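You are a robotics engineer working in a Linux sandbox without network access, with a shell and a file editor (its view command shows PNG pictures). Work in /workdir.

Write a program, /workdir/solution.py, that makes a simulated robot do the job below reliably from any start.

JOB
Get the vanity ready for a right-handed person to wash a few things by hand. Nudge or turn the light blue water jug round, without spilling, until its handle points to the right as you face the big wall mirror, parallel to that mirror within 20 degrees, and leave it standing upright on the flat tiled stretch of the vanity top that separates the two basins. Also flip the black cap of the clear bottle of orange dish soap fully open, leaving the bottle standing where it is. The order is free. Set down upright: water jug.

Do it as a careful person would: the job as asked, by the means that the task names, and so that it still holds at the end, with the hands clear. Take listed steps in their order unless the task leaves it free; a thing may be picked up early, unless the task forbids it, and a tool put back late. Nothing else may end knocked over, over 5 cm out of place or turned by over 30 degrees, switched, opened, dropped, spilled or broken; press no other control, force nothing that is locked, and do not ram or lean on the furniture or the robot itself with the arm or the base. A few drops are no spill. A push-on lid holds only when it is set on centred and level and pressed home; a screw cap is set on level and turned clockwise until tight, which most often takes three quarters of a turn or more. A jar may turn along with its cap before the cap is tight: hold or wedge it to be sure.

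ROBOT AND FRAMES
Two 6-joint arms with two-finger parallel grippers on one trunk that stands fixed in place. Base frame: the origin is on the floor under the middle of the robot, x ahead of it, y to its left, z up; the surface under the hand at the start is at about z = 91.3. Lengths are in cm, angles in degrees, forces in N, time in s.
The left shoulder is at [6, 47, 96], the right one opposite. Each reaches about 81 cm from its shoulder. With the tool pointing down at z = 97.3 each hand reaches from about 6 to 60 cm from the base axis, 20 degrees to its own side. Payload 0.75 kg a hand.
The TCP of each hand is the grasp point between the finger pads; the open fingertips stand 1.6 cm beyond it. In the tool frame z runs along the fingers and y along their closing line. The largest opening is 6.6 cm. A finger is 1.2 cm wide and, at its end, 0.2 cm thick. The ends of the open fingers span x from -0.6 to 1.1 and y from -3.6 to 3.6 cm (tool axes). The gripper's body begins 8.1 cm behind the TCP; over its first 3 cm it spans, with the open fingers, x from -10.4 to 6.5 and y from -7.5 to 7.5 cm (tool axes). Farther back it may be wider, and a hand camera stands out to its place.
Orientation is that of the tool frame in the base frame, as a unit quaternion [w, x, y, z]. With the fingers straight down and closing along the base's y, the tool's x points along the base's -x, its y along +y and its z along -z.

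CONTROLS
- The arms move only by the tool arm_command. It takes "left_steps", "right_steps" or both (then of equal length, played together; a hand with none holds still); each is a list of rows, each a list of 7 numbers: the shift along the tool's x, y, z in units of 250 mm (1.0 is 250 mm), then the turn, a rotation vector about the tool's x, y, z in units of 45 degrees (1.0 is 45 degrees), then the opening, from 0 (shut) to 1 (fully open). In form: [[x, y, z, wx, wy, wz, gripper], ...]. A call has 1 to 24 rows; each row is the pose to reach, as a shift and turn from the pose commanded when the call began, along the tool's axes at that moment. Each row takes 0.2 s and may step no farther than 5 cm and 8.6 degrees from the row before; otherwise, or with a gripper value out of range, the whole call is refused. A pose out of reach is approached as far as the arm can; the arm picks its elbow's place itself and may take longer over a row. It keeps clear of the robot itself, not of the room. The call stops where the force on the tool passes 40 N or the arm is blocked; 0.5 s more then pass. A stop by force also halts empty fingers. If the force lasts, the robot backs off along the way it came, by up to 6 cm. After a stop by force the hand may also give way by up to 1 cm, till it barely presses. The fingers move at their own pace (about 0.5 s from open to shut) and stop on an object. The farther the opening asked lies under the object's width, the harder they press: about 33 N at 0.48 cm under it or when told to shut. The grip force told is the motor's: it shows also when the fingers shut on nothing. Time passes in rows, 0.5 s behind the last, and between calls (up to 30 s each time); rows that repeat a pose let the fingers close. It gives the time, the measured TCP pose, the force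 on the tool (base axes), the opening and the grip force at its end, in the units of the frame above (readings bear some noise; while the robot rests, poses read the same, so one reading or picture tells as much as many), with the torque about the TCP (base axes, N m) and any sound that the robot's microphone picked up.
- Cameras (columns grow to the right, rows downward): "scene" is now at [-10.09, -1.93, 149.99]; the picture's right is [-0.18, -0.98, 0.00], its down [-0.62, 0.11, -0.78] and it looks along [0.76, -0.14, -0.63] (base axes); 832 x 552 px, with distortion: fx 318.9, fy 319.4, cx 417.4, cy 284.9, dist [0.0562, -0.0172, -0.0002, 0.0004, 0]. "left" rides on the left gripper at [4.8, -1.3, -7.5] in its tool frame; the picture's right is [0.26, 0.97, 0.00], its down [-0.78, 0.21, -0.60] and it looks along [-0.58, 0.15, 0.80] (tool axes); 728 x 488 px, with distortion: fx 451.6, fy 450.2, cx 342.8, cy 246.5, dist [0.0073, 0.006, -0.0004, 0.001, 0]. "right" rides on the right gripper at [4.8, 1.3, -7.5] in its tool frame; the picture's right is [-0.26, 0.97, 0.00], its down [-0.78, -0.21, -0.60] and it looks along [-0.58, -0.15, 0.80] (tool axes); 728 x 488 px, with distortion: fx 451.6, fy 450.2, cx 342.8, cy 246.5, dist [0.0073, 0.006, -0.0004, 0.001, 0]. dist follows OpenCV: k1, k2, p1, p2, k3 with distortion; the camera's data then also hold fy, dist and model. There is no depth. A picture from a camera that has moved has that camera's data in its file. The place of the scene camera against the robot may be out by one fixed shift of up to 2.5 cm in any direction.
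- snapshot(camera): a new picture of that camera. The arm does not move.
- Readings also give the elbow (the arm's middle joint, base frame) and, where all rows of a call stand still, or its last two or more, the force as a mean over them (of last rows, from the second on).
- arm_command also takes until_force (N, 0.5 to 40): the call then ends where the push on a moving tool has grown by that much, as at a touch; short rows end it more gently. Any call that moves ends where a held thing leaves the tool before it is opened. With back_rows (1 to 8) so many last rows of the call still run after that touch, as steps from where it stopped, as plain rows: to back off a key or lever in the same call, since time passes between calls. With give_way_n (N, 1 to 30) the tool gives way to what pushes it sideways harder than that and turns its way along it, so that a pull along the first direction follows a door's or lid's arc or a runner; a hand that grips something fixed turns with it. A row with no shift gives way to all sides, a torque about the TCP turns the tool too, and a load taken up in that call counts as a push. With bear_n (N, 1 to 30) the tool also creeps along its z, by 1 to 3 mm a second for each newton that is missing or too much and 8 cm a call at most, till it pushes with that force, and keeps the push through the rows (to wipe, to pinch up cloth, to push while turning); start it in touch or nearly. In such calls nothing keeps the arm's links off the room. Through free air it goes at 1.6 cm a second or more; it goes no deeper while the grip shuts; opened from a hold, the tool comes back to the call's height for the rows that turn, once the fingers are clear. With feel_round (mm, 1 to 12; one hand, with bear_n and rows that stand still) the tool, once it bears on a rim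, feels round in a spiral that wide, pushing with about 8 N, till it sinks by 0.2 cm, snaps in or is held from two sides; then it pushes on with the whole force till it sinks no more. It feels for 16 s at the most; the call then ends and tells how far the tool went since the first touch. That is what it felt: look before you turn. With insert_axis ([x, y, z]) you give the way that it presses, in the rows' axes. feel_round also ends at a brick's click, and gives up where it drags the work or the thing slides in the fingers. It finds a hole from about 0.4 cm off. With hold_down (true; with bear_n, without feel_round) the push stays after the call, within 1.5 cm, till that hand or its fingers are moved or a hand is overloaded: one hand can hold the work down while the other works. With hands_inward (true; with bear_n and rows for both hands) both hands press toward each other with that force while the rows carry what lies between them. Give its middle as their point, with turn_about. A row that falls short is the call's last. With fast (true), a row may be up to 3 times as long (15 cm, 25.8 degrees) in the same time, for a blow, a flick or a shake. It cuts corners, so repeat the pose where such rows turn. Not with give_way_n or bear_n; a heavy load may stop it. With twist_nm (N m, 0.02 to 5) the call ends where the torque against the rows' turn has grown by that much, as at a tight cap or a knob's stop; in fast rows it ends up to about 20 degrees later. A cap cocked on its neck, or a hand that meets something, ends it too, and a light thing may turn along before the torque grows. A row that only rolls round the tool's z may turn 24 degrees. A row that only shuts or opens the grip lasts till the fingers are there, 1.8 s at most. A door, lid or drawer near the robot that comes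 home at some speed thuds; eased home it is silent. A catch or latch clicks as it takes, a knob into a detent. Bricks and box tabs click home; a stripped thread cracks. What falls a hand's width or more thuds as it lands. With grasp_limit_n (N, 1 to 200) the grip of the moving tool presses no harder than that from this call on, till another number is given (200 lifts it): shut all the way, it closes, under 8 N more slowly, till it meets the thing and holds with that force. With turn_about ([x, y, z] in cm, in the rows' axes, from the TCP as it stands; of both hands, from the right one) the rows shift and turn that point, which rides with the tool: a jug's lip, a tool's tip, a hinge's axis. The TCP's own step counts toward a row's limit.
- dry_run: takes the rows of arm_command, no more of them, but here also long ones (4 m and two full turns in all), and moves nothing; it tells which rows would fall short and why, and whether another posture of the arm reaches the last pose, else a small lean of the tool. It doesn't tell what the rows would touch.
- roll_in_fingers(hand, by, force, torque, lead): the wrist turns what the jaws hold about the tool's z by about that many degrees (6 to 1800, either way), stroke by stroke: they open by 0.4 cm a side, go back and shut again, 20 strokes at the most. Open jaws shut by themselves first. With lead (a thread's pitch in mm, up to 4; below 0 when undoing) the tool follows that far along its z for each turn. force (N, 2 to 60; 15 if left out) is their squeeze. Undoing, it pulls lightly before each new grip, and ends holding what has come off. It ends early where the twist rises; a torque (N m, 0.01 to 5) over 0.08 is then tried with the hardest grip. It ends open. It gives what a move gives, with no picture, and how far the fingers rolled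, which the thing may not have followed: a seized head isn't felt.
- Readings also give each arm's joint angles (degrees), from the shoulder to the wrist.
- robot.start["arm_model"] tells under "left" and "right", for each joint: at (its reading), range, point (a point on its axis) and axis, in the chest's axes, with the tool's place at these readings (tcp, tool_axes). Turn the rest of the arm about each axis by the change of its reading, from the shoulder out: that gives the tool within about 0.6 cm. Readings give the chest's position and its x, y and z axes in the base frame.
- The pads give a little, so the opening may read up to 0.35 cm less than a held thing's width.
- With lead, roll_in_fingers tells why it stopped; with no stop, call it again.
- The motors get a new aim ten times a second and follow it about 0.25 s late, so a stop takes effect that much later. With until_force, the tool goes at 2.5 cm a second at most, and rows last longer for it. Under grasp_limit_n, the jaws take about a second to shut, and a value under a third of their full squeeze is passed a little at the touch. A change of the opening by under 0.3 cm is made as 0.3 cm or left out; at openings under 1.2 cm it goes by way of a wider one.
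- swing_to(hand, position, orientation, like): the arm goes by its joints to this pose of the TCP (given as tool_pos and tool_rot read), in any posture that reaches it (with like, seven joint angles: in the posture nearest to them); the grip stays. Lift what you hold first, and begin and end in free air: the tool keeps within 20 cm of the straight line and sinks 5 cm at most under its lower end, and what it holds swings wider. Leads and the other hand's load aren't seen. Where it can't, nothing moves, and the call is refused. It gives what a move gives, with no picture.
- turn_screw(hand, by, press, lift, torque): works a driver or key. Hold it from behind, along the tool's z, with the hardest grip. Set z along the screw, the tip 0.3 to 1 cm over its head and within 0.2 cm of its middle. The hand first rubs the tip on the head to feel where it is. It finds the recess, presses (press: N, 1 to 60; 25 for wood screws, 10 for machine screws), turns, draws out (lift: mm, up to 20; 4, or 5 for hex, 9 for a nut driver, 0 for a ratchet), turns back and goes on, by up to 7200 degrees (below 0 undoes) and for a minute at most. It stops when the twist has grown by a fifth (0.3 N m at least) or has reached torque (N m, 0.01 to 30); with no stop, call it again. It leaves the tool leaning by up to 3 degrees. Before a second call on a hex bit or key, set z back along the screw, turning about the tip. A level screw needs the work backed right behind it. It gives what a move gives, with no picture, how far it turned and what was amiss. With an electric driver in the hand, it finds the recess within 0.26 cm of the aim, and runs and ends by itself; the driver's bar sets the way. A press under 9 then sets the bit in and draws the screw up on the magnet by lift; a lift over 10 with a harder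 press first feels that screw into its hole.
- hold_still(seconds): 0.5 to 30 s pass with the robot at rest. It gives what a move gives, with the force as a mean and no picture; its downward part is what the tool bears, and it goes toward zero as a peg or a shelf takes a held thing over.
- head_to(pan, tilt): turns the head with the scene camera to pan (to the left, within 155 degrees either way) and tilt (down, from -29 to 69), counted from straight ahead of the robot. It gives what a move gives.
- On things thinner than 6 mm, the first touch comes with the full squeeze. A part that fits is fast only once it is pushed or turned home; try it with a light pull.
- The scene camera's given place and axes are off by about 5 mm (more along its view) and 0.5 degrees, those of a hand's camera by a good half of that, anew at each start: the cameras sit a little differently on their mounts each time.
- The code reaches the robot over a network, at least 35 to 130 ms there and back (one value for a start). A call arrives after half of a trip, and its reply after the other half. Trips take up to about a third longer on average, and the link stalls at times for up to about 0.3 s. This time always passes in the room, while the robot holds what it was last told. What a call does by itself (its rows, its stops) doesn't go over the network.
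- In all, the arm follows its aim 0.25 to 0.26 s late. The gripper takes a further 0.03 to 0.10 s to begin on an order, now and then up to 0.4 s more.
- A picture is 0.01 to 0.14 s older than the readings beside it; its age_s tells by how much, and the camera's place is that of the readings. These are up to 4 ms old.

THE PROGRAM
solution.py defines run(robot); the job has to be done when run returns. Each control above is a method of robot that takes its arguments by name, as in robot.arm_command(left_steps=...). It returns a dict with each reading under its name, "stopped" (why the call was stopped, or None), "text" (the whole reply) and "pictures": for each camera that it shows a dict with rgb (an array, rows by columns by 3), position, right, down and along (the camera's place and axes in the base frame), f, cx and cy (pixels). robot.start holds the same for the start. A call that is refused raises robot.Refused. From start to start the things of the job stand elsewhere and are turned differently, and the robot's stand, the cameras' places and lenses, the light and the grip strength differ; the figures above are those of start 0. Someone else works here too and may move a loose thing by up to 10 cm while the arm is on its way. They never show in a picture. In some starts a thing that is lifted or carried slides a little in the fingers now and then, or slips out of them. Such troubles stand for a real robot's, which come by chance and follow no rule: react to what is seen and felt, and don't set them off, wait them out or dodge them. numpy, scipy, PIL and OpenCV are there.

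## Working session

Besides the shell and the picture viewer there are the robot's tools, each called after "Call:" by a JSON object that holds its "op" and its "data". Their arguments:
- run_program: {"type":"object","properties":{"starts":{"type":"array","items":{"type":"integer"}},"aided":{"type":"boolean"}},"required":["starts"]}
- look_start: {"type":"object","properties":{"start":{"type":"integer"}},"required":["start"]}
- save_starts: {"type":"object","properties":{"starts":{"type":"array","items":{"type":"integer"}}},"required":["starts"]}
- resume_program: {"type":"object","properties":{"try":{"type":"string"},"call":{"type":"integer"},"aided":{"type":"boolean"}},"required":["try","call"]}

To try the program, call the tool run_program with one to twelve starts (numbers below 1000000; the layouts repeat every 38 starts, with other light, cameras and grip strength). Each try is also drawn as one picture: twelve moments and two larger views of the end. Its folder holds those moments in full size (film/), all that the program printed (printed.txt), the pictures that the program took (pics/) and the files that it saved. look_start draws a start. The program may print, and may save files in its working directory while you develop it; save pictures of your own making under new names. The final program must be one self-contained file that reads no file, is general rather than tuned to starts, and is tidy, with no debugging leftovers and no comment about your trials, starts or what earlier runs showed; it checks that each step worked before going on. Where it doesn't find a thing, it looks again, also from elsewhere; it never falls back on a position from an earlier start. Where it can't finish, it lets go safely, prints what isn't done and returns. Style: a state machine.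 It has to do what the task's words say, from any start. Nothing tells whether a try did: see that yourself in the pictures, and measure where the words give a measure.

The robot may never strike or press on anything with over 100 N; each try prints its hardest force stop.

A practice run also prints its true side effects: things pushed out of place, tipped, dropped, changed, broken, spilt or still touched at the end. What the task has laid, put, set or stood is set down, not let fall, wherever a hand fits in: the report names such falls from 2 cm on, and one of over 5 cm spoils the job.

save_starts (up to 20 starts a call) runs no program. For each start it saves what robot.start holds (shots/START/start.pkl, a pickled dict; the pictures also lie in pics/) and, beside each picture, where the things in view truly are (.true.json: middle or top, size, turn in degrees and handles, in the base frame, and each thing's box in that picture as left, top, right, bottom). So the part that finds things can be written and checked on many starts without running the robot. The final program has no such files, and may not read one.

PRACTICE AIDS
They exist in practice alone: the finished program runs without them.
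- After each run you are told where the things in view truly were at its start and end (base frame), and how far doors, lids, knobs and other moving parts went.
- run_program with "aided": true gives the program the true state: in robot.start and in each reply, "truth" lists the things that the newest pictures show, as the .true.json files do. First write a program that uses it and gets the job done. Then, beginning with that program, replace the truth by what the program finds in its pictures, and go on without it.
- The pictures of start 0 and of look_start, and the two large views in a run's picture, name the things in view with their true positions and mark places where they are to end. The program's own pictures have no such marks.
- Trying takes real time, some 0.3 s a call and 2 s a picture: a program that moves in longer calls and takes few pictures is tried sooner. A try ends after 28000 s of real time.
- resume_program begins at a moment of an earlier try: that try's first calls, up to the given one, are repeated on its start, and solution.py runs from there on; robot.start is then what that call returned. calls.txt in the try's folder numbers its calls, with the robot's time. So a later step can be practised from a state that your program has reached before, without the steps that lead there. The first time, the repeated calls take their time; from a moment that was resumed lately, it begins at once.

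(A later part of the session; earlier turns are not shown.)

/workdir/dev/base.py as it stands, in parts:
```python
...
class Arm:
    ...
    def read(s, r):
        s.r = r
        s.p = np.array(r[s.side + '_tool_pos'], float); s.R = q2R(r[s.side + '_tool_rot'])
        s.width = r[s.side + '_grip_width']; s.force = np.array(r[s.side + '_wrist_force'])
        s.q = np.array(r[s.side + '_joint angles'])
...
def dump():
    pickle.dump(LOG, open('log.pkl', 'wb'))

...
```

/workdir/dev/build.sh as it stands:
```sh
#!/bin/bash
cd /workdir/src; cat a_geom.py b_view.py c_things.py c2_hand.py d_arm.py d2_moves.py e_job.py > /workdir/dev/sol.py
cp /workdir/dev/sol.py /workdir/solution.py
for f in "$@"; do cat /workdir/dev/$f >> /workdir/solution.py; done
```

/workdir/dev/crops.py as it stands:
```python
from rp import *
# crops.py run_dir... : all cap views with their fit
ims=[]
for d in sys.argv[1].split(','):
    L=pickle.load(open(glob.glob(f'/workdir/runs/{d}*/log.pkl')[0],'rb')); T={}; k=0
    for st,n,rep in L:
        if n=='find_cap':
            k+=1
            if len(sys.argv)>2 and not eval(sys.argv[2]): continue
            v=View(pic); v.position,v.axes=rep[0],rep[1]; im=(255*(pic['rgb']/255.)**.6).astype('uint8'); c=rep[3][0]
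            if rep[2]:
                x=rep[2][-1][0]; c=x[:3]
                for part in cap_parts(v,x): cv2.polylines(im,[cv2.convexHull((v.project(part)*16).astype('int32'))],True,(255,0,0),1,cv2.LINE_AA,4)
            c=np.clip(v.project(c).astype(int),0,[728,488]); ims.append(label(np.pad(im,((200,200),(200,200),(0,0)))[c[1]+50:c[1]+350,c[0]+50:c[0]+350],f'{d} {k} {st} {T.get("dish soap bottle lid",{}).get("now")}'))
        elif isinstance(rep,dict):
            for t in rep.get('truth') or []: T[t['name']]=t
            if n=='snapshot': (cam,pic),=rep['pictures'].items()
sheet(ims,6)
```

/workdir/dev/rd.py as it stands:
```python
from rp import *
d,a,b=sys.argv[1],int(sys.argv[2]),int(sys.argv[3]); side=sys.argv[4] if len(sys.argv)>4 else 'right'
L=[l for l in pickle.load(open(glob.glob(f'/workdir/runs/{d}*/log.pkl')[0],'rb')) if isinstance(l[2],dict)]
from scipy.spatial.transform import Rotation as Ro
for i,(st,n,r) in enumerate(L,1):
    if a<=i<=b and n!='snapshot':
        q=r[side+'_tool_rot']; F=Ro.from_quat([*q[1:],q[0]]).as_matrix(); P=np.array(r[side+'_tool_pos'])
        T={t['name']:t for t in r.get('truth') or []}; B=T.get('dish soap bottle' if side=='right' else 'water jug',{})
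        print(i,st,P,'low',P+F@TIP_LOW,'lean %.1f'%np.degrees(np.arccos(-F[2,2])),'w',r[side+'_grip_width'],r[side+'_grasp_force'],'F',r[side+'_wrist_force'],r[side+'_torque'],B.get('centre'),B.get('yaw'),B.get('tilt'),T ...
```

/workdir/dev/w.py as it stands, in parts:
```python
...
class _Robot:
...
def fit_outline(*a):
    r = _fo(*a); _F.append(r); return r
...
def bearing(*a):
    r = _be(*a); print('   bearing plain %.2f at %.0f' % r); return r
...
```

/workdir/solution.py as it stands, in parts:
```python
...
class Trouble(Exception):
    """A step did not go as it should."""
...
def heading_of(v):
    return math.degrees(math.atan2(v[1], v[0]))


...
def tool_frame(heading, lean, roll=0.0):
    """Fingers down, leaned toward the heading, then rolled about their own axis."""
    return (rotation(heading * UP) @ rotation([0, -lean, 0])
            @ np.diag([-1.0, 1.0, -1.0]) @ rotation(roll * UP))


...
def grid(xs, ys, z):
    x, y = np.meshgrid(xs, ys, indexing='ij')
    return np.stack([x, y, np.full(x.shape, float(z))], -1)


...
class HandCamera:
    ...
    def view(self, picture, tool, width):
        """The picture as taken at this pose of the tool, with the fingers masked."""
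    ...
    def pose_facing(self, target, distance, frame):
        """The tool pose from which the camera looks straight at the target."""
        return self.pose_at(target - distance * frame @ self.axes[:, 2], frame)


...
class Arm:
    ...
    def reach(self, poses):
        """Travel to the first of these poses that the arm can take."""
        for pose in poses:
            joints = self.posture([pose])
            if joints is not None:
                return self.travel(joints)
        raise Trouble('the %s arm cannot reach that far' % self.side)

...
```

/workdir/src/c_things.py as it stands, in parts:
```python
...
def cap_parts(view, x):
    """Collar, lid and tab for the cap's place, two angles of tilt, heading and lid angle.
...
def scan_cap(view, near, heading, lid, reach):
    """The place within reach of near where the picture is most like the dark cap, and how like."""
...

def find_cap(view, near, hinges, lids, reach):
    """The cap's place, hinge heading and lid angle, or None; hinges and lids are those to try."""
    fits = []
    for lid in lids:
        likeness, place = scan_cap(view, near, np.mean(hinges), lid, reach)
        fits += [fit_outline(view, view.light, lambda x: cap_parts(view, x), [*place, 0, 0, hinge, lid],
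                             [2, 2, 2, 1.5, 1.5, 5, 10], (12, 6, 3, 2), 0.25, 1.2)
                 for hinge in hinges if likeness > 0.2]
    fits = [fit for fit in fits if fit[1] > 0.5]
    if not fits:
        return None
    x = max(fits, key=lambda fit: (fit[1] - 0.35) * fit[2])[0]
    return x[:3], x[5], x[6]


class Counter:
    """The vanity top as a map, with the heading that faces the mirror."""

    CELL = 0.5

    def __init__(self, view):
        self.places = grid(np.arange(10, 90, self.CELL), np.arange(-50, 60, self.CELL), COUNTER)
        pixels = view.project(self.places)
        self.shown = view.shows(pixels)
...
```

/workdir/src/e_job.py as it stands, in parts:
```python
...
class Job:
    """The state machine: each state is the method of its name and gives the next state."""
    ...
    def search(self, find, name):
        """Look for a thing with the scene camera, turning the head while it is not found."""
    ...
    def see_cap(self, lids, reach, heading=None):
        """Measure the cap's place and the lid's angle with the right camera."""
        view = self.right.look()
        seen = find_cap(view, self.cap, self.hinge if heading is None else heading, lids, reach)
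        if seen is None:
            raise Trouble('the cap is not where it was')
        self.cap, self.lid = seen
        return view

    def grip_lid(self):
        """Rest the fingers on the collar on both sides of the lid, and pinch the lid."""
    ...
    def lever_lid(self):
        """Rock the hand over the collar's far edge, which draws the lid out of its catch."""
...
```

```bash
cd /workdir/dev; python3 rd.py 017_start32 24 45; python3 rd.py 017_start23 24 45;  python3 rd.py 016 24 45
```

```text
24 turn_jug [ 30.02 -47.02 115.81] low [ 30.25 -47.02 114.21] lean 0.6 w 6.61 0.1 F [0.3, -0.1, -0.2] [0.01, 0.0, 0.01] [57.8, -31.2, 100.8] -62.0 0 -0.0
27 inspect_jug [ 30.02 -47.02 115.81] low [ 30.25 -47.02 114.21] lean 0.6 w 6.61 0.0 F [0.2, 0.8, 0.3] [-0.02, 0.0, 0.0] [57.8, -31.2, 100.8] -62.0 0 -0.0
28 inspect_jug [ 30.02 -47.02 115.81] low [ 30.25 -47.02 114.21] lean 0.6 w 6.61 0.0 F [0.2, 0.1, 0.3] [-0.01, 0.0, -0.04] [57.8, -31.2, 100.8] -62.0 0 -0.0
30 find_bottle [ 56.76 -30.81 118.24] low [ 57.63 -29.94 117.18] lean 58.1 w 6.61 0.0 F [-7.8, -1.4, -2.3] [-0.17, 0.28, 0.25] [57.8, -31.2, 100.8] -62.0 0 -0.0
32 find_bottle [ 58.86 -28.3  113.61] low [ 59.49 -27.68 112.25] lean 42.0 w 6.61 0.0 F [-20.1, -4.5, -11.7] [0.17, -0.33, -0.12] [57.8, -31.2, 100.8] -62.0 0 -0.0
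34 grip_lid [ 54.66 -32.24 115.02] low [ 55.84 -31.61 114.1 ] lean 64.2 w 6.61 0.0 F [14.9, 3.8, 6.8] [-0.13, 0.33, 0.24] [57.8, -31.2, 100.8] -62.0 0 -0.0
36 grip_lid [ 57.59 -30.6  112.17] low [ 58.77 -29.98 111.25] lean 64.4 w 6.61 0.0 F [-13.2, -3.5, -1.7] [-0.12, 0.32, 0.28] [57.8, -31.2, 100.8] -62.0 0 -0.0
38 grip_lid [ 57.48 -30.42 111.2 ] low [ 58.66 -29.8  110.28] lean 64.4 w 6.61 0.1 F [1.7, -1.3, 6.8] [-0.11, 0.26, 0.31] [57.8, -31.2, 100.8] -62.0 0 -0.0
39 grip_lid [ 57.5  -30.44 111.02] low [ 58.68 -29.82 110.1 ] lean 64.3 w 2.32 0.1 F [-1.5, -0.1, 1.2] [0.07, -0.26, -0.26] [57.8, -31.2, 100.8] -62.0 0 -0.0
40 grip_lid [ 57.56 -30.31 110.79] low [ 58.77 -29.69 109.92] lean 66.2 w 2.32 0.1 F [9.5, 0.4, 14.3] [0.16, 0.41, 0.39] [57.9, -31.2, 100.8] -62.0 0 -0.0
41 grip_lid [ 57.56 -30.4  110.81] low [ 58.77 -29.77 109.94] lean 66.4 w 1.85 30.5 F [6.6, 1.7, 13.9] [0.14, 0.11, 0.14] [57.8, -31.2, 100.8] -62.0 0 -0.0
42 lever_lid [ 58.31 -30.56 111.27] low [ 58.88 -30.25 109.79] lean 32.6 w 1.58 30.7 F [-11.9, -5.7, -0.3] [0.33, -0.6, -0.03] [57.7, -31.2, 100.8] -63.0 0 0.2
43 lever_lid [ 58.56 -30.36 111.29] low [ 59.13 -30.05 109.81] lean 32.5 w 1.57 31.2 F [-16.9, -6.6, -5.7] [0.18, -0.4, -0.02] [57.8, -31.1, 100.8] -63.0 1 0.0
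44 lever_lid [ 58.58 -30.12 110.88] low [ 59.14 -29.81 109.39] lean 32.1 w 6.59 0.1 F [-0.3, -1.1, 3.8] [0.09, 0.0, 0.06] [57.7, -31.2, 100.8] -63.0 0 -0.0
45 lever_lid [ 55.78 -31.14 114.39] low [ 56.33 -30.82 112.9 ] lean 32.0 w 6.59 0.0 F [20.2, 6.4, 8.5] [0.02, -0.37, -0.08] [57.7, -31.2, 100.8] -63.0 0 -0.0
24 grip_lid [ 55.27 -22.99 115.79] low [ 56.31 -22.18 114.86] lean 63.7 w 6.6 0.0 F [17.9, 6.2, 5.0] [-0.2, 0.32, 0.21] [57.8, -21.2, 100.8] -62.0 0 -0.0
26 grip_lid [ 57.84 -22.17 113.93] low [ 58.89 -21.36 113.  ] lean 64.0 w 6.6 0.1 F [-13.8, -4.8, -3.3] [-0.16, 0.31, 0.25] [57.8, -21.2, 100.8] -62.0 0 -0.0
28 grip_lid [ 57.82 -22.23 112.65] low [ 58.87 -21.42 111.72] lean 63.9 w 6.6 0.0 F [1.3, 0.5, 6.2] [-0.16, 0.33, 0.27] [57.8, -21.2, 100.8] -62.0 0 -0.0
29 grip_lid [ 57.8  -22.35 112.51] low [ 58.85 -21.54 111.58] lean 63.7 w 6.6 0.1 F [15.6, 5.9, 0.6] [0.08, -0.31, -0.18] [57.8, -21.2, 100.8] -62.0 0 -0.0
30 grip_lid [ 57.82 -22.44 112.68] low [ 58.87 -21.64 111.74] lean 63.4 w 6.6 0.0 F [2.1, -0.7, -5.7] [-0.04, 0.28, 0.25] [57.8, -21.2, 100.8] -62.0 0 -0.0
31 grip_lid [ 57.89 -22.4  113.07] low [ 58.94 -21.6  112.14] lean 63.8 w 2.32 0.1 F [-0.3, 0.1, -8.3] [0.15, -0.26, -0.2] [57.8, -21.2, 100.8] -62.0 0 -0.0
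32 grip_lid [ 57.99 -22.46 112.08] low [ 59.07 -21.65 111.18] lean 65.0 w 2.32 0.1 F [8.3, 2.1, 12.5] [-0.03, 0.27, 0.24] [57.9, -21.2, 100.8] -62.0 0 -0.0
33 grip_lid [ 57.98 -22.5  112.13] low [ 59.05 -21.69 111.23] lean 64.9 w 1.92 32.9 F [1.9, 0.7, 7.4] [0.36, -0.06, -0.04] [57.8, -21.2, 100.8] -62.0 0 0.2
34 lever_lid [ 57.97 -21.38 112.48] low [ 58.41 -20.91 111.  ] lean 32.4 w 1.88 32.7 F [-19.5, -6.4, -3.9] [0.6, -0.27, -0.03] [57.8, -21.4, 100.8] -66.0 1 31.5
35 lever_lid [ 58.39 -21.67 112.46] low [ 58.84 -21.21 110.97] lean 32.1 w 1.88 32.9 F [11.6, 5.9, 13.2] [-0.01, 0.41, -0.01] [58.1, -21.9, 100.8] -66.0 0 30.4
36 lever_lid [ 58.53 -21.83 112.11] low [ 58.98 -21.38 110.62] lean 31.9 w 6.58 0.1 F [9.9, 3.8, 7.9] [-0.29, 0.35, 0.0] [58.0, -22.0, 100.8] -66.0 0 29.8
37 lever_lid [ 55.96 -23.16 115.27] low [ 56.4  -22.71 113.78] lean 31.6 w 6.58 0.1 F [16.6, 6.8, 6.0] [0.06, -0.37, -0.11] [58.0, -22.0, 100.8] -66.0 0 29.8
38 check_lid [ 59.58 -25.93 115.46] low [ 59.72 -24.37 115.04] lean 83.8 w 6.58 0.1 F [0.0, -1.2, 4.5] [-0.2, 0.05, 0.34] [58.0, -22.0, 100.8] -66.0 0 29.8
40 push_lid [ 56.88 -24.09 115.98] low [ 57.73 -23.51 114.72] lean 48.0 w 6.58 0.1 F [19.7, 6.7, 8.7] [-0.11, 0.43, 0.09] [58.0, -22.0, 100.8] -66.0 0 29.8
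42 push_lid [ 54.01 -24.16 112.77] low [ 54.85 -23.58 111.51] lean 47.8 w 6.58 0.1 F [17.8, 6.1, 5.2] [-0.25, 0.38, 0.02] [58.0, -22.0, 100.8] -66.0 0 29.8
43 push_lid [ 53.96 -24.12 112.78] low [ 54.8  -23.54 111.52] lean 47.8 w 0.0 26.3 F [12.3, 5.6, 1.9] [0.01, -0.03, 0.0] [58.0, -22.0, 100.8] -66.0 0 29.8
44 push_lid [ 54.17 -24.35 112.86] low [ 55.01 -23.77 111.6 ] lean 47.9 w 0.0 25.9 F [-14.4, -5.6, -7.5] [0.12, -0.15, -0.06] [58.0, -22.0, 100.8] -66.0 0 29.8
45 push_lid [ 59.81 -21.26 113.08] low [ 60.66 -20.69 111.82] lean 47.8 w 0.0 26.4 F [0.7, -1.1, 5.3] [-0.01, 0.26, 0.08] [59.8, -21.3, 101.0] -66.0 11 51.6
25 grip_jug [ 29.99 -46.98 115.84] low [ 30.22 -46.98 114.24] lean 0.6 w 6.61 0.1 F [-0.7, -0.7, -0.6] [0.0, 0.0, 0.02] [57.8, -26.2, 100.8] -62.0 0 -0.0
26 grip_jug [ 29.99 -46.98 115.84] low [ 30.22 -46.98 114.24] lean 0.6 w 6.61 0.2 F [0.1, 0.5, 0.3] [0.0, -0.02, 0.02] [57.8, -26.2, 100.8] -62.0 0 -0.0
28 grip_jug [ 29.99 -46.98 115.84] low [ 30.22 -46.98 114.24] lean 0.6 w 6.61 0.0 F [-0.2, 0.7, -0.1] [0.01, 0.02, 0.01] [57.8, -26.2, 100.8] -62.0 0 -0.0
29 grip_jug [ 29.99 -46.98 115.84] low [ 30.22 -46.98 114.24] lean 0.6 w 6.61 0.1 F [-0.1, -0.3, -0.1] [0.02, -0.04, 0.06] [57.8, -26.2, 100.8] -62.0 0 -0.0
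30 turn_jug [ 29.99 -46.98 115.84] low [ 30.22 -46.98 114.24] lean 0.6 w 6.61 0.0 F [-0.3, -0.3, -0.4] [0.0, -0.04, 0.0] [57.8, -26.2, 100.8] -62.0 0 -0.0
31 turn_jug [ 29.99 -46.98 115.84] low [ 30.22 -46.98 114.24] lean 0.6 w 6.61 0.0 F [0.3, 0.5, -0.6] [0.0, 0.01, 0.0] [57.8, -26.2, 100.8] -62.0 0 -0.0
32 turn_jug [ 29.99 -46.98 115.84] low [ 30.22 -46.98 114.24] lean 0.6 w 6.61 0.0 F [1.2, 0.0, -0.5] [0.02, -0.03, 0.03] [57.8, -26.2, 100.8] -62.0 0 -0.0
33 turn_jug [ 29.99 -46.98 115.84] low [ 30.22 -46.98 114.24] lean 0.6 w 6.61 0.0 F [-0.8, 0.5, 0.4] [-0.03, -0.01, 0.01] [57.8, -26.2, 100.8] -62.0 0 -0.0
36 inspect_jug [ 29.99 -46.98 115.83] low [ 30.22 -46.98 114.23] lean 0.6 w 6.61 0.1 F [0.8, -1.0, -0.3] [-0.02, 0.04, -0.01] [57.8, -26.2, 100.8] -62.0 0 -0.0
37 inspect_jug [ 29.99 -46.98 115.83] low [ 30.22 -46.98 114.23] lean 0.6 w 6.61 0.1 F [-0.2, -0.3, 0.3] [0.04, 0.0, 0.01] [57.8, -26.2, 100.8] -62.0 0 -0.0
39 find_bottle [ 56.06 -27.86 118.9 ] low [ 56.87 -26.94 117.84] lean 58.0 w 6.61 0.1 F [-15.5, -2.8, -7.2] [-0.22, 0.29, 0.26] [57.8, -26.2, 100.8] -62.0 0 -0.0
41 find_bottle [ 59.84 -23.97 115.88] low [ 60.42 -23.31 114.52] lean 41.9 w 6.61 0.0 F [-25.3, -7.6, -16.0] [0.22, -0.32, -0.09] [57.8, -26.2, 100.8] -62.0 0 -0.0
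43 grip_lid [ 55.06 -27.93 115.57] low [ 56.16 -27.2  114.63] lean 63.5 w 6.61 0.0 F [18.5, 4.3, 5.3] [-0.08, 0.32, 0.27] [57.8, -26.2, 100.8] -62.0 0 -0.0
45 grip_lid [ 57.73 -26.74 113.52] low [ 58.83 -26.01 112.58] lean 63.5 w 6.61 0.0 F [-14.2, -4.1, -4.3] [-0.17, 0.29, 0.28] [57.8, -26.2, 100.8] -62.0 0 -0.0
```

```bash
cd /workdir; ls runs/017_start37 runs/017_start37/pics | head -60; grep -rl "def find_hinge" . 2>/dev/null; cd dev; python3 crops.py 017_start37,017_start32,017_start23,017_start12 "st=='find_bottle' and k<5"
```

```text
runs/017_start37:
calls.txt
film
film.png
log.pkl
pics
printed.txt
solution.py

runs/017_start37/pics:
000_left.json
000_left.png
000_right.json
000_right.png
000_scene.json
000_scene.png
001_scene.json
001_scene.png
005_left.json
005_left.png
006_scene.json
006_scene.png
008_left.json
008_left.png
019_left.json
019_left.png
020_scene.json
020_scene.png
024_left.json
024_left.png
036_left.json
036_left.png
037_scene.json
037_scene.png
041_left.json
041_left.png
050_left.json
050_left.png
051_scene.json
051_scene.png
053_left.json
053_left.png
063_left.json
063_left.png
064_scene.json
064_scene.png
068_left.json
068_left.png
079_left.json
079_left.png
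080_scene.json
080_scene.png
083_scene.json
083_scene.png
085_right.json
085_right.png
088_right.json
088_right.png
093_scene.json
093_scene.png
./runs/017_start23/solution.py
./runs/017_start12/solution.py
./runs/017_start32/solution.py
./runs/016_start0/solution.py
./runs/017_start37/solution.py
```

View /workdir/view/a.png

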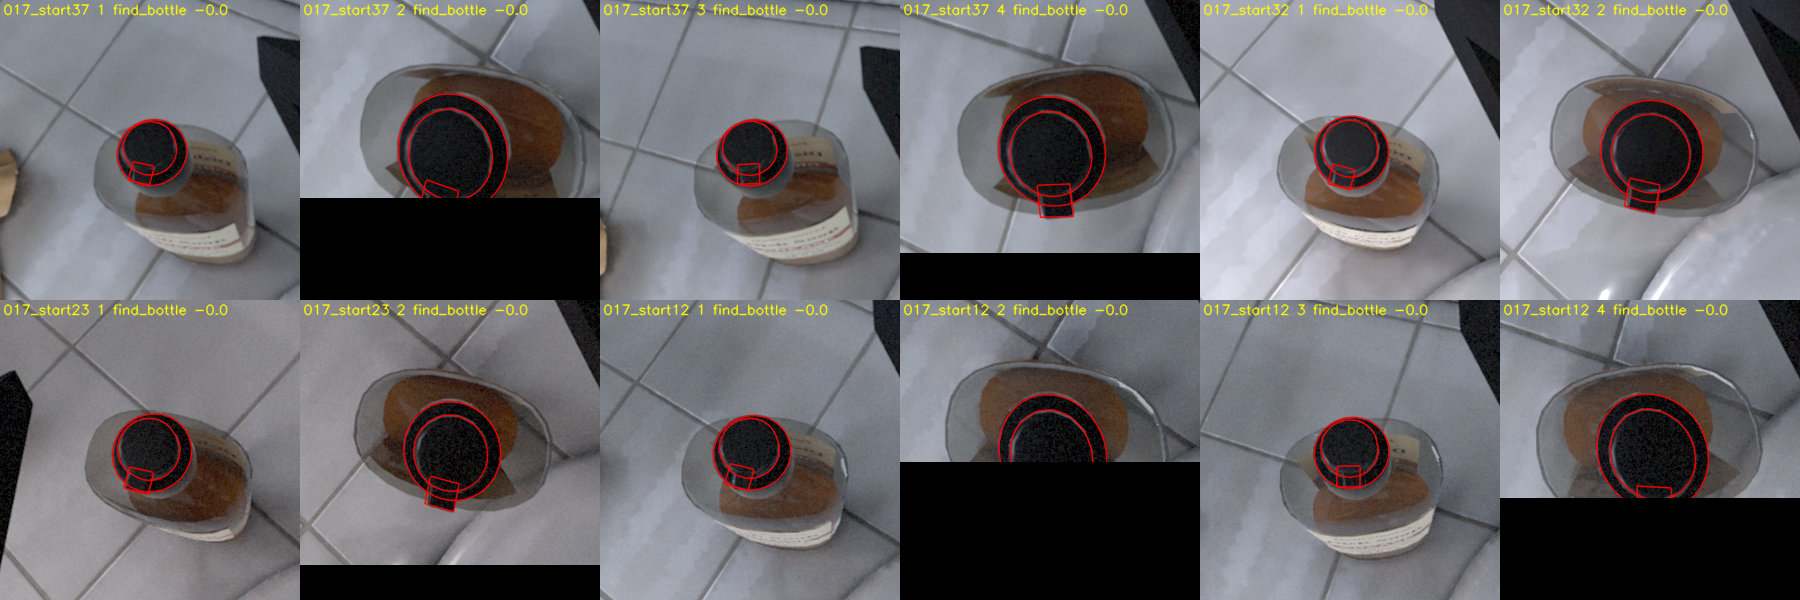

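```bash
cd /workdir; grep -n "def find_hinge" -A10 runs/017_start37/solution.py
python3 - <<'E'
import re
p='/workdir/src/e_job.py'; s=open(p).read()
s=s.replace("""        seen = find_cap(view, self.cap, self.hinge if heading is None else heading, lids, reach)
        if seen is None:
            raise Trouble('the cap is not where it was')
        self.cap, self.lid = seen
""","""        seen = find_cap(view, self.cap, self.hinge if heading is None else heading, lids, reach)
        if seen is None:
            raise Trouble('the cap is not where it was')
        self.cap, self.lid = seen
""")
open(p,'w').write(s)
p='/workdir/src/c_things.py'; s=open(p).read()
a=s.index('def find_cap('); b=s.index('class Counter')
s=s[:a]+'''def find_cap(view, near, hinge, lids, reach):
    """The cap's place and its lid's angle, or None. The fit starts from each of lids in turn."""
    fits = []
    for lid in lids:
        likeness, place = scan_cap(view, near, hinge, lid, reach)
        if likeness > 0.2:
            fits.append(fit_outline(view, view.light, lambda x: cap_parts(view, x),
                                    [*place, 0, 0, hinge, lid], [2, 2, 2, 1.5, 1.5, 5, 10],
                                    (12, 6, 3, 2), 0.25, 1.2))
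    fits = [fit for fit in fits if fit[1] > 0.5]
    if not fits:
        return None
    x = max(fits, key=lambda fit: (fit[1] - 0.35) * fit[2])[0]
    return x[:3], x[6]


def find_hinge(view, cap):
    """The heading from the lid's tab to its hinge, seen from above, or None."""
    tab = grid(np.linspace(-1.5, -1.3, 4), np.linspace(-0.35, 0.35, 7), 0.65).reshape(-1, 3)
    plain, heading = bearing(view, view.light, cap_parts(view, [*cap, 0, 0, 0, 0])[:2], cap, tab)
    return heading if plain > 0.2 else None


'''+s[b:]
open(p,'w').write(s)
E
cat > dev/x1.py <<'E'

# ---- experiment: least grip that opens the catch
class _Lim(_Robot):
    limit=200
    def __getattr__(s,n):
        f=_Robot.__getattr__(s,n)
        if n!='arm_command': return f
        def call(**k):
            r=f(grasp_limit_n=s.limit,**k); _S['g']=r['right_grasp_force']; _S['r']=r; return r
        return call
def lid(): return _T['dish soap bottle lid']['now']
def run(robot):
    R=_Lim(robot); J=Job(R); J.part=J.parts[1]; arm=J.right
    for t in robot.start['truth']: _T[t['name']]=t
    out=[]
    try:
        _,J.cap=J.search(find_bottle,'b'); J.hinge=28
        outward=heading_of(J.cap-arm.shoulder)
        arm.reach(arm.camera.pose_facing(J.cap,18,tool_frame(outward+15,lean,180)) for lean in (58,66,74))
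        J.see_cap((0,),7)
        for R.limit in (10,14,18,22,26,200):
            J.part.tries=0; J.lid=0
            J.hinge=_T['dish soap bottle']['yaw']+90
            J.grip_lid(); g=_S['g']; w=arm.width; J.lever_lid()
            out.append((g,w,lid()))
            if lid()>5: break
    finally:
        print('RESULT',out); _pk.dump(_L,open('log.pkl','wb'))
E
bash dev/build.sh w.py x1.py; python3 -c "import ast;ast.parse(open('solution.py').read())"
```

```text
355:def find_hinge(view, cap):
356-    """The heading from the tab to the hinge of a shut cap seen from above, or None."""
357-    tab = grid((-1.42, -1.46, -1.5), np.linspace(-0.4, 0.4, 9), 0.68).reshape(-1, 3)
358-    plain, heading = bearing(view, view.light, cap_parts(view, [*cap, 0, 0, 0, 0])[:1], cap, tab)
359-    return heading if plain > 0.2 else None
360-
361-
362-class Counter:
363-    """The vanity top as a map, with the heading that faces the mirror."""
364-
365-    CELL = 0.5
```

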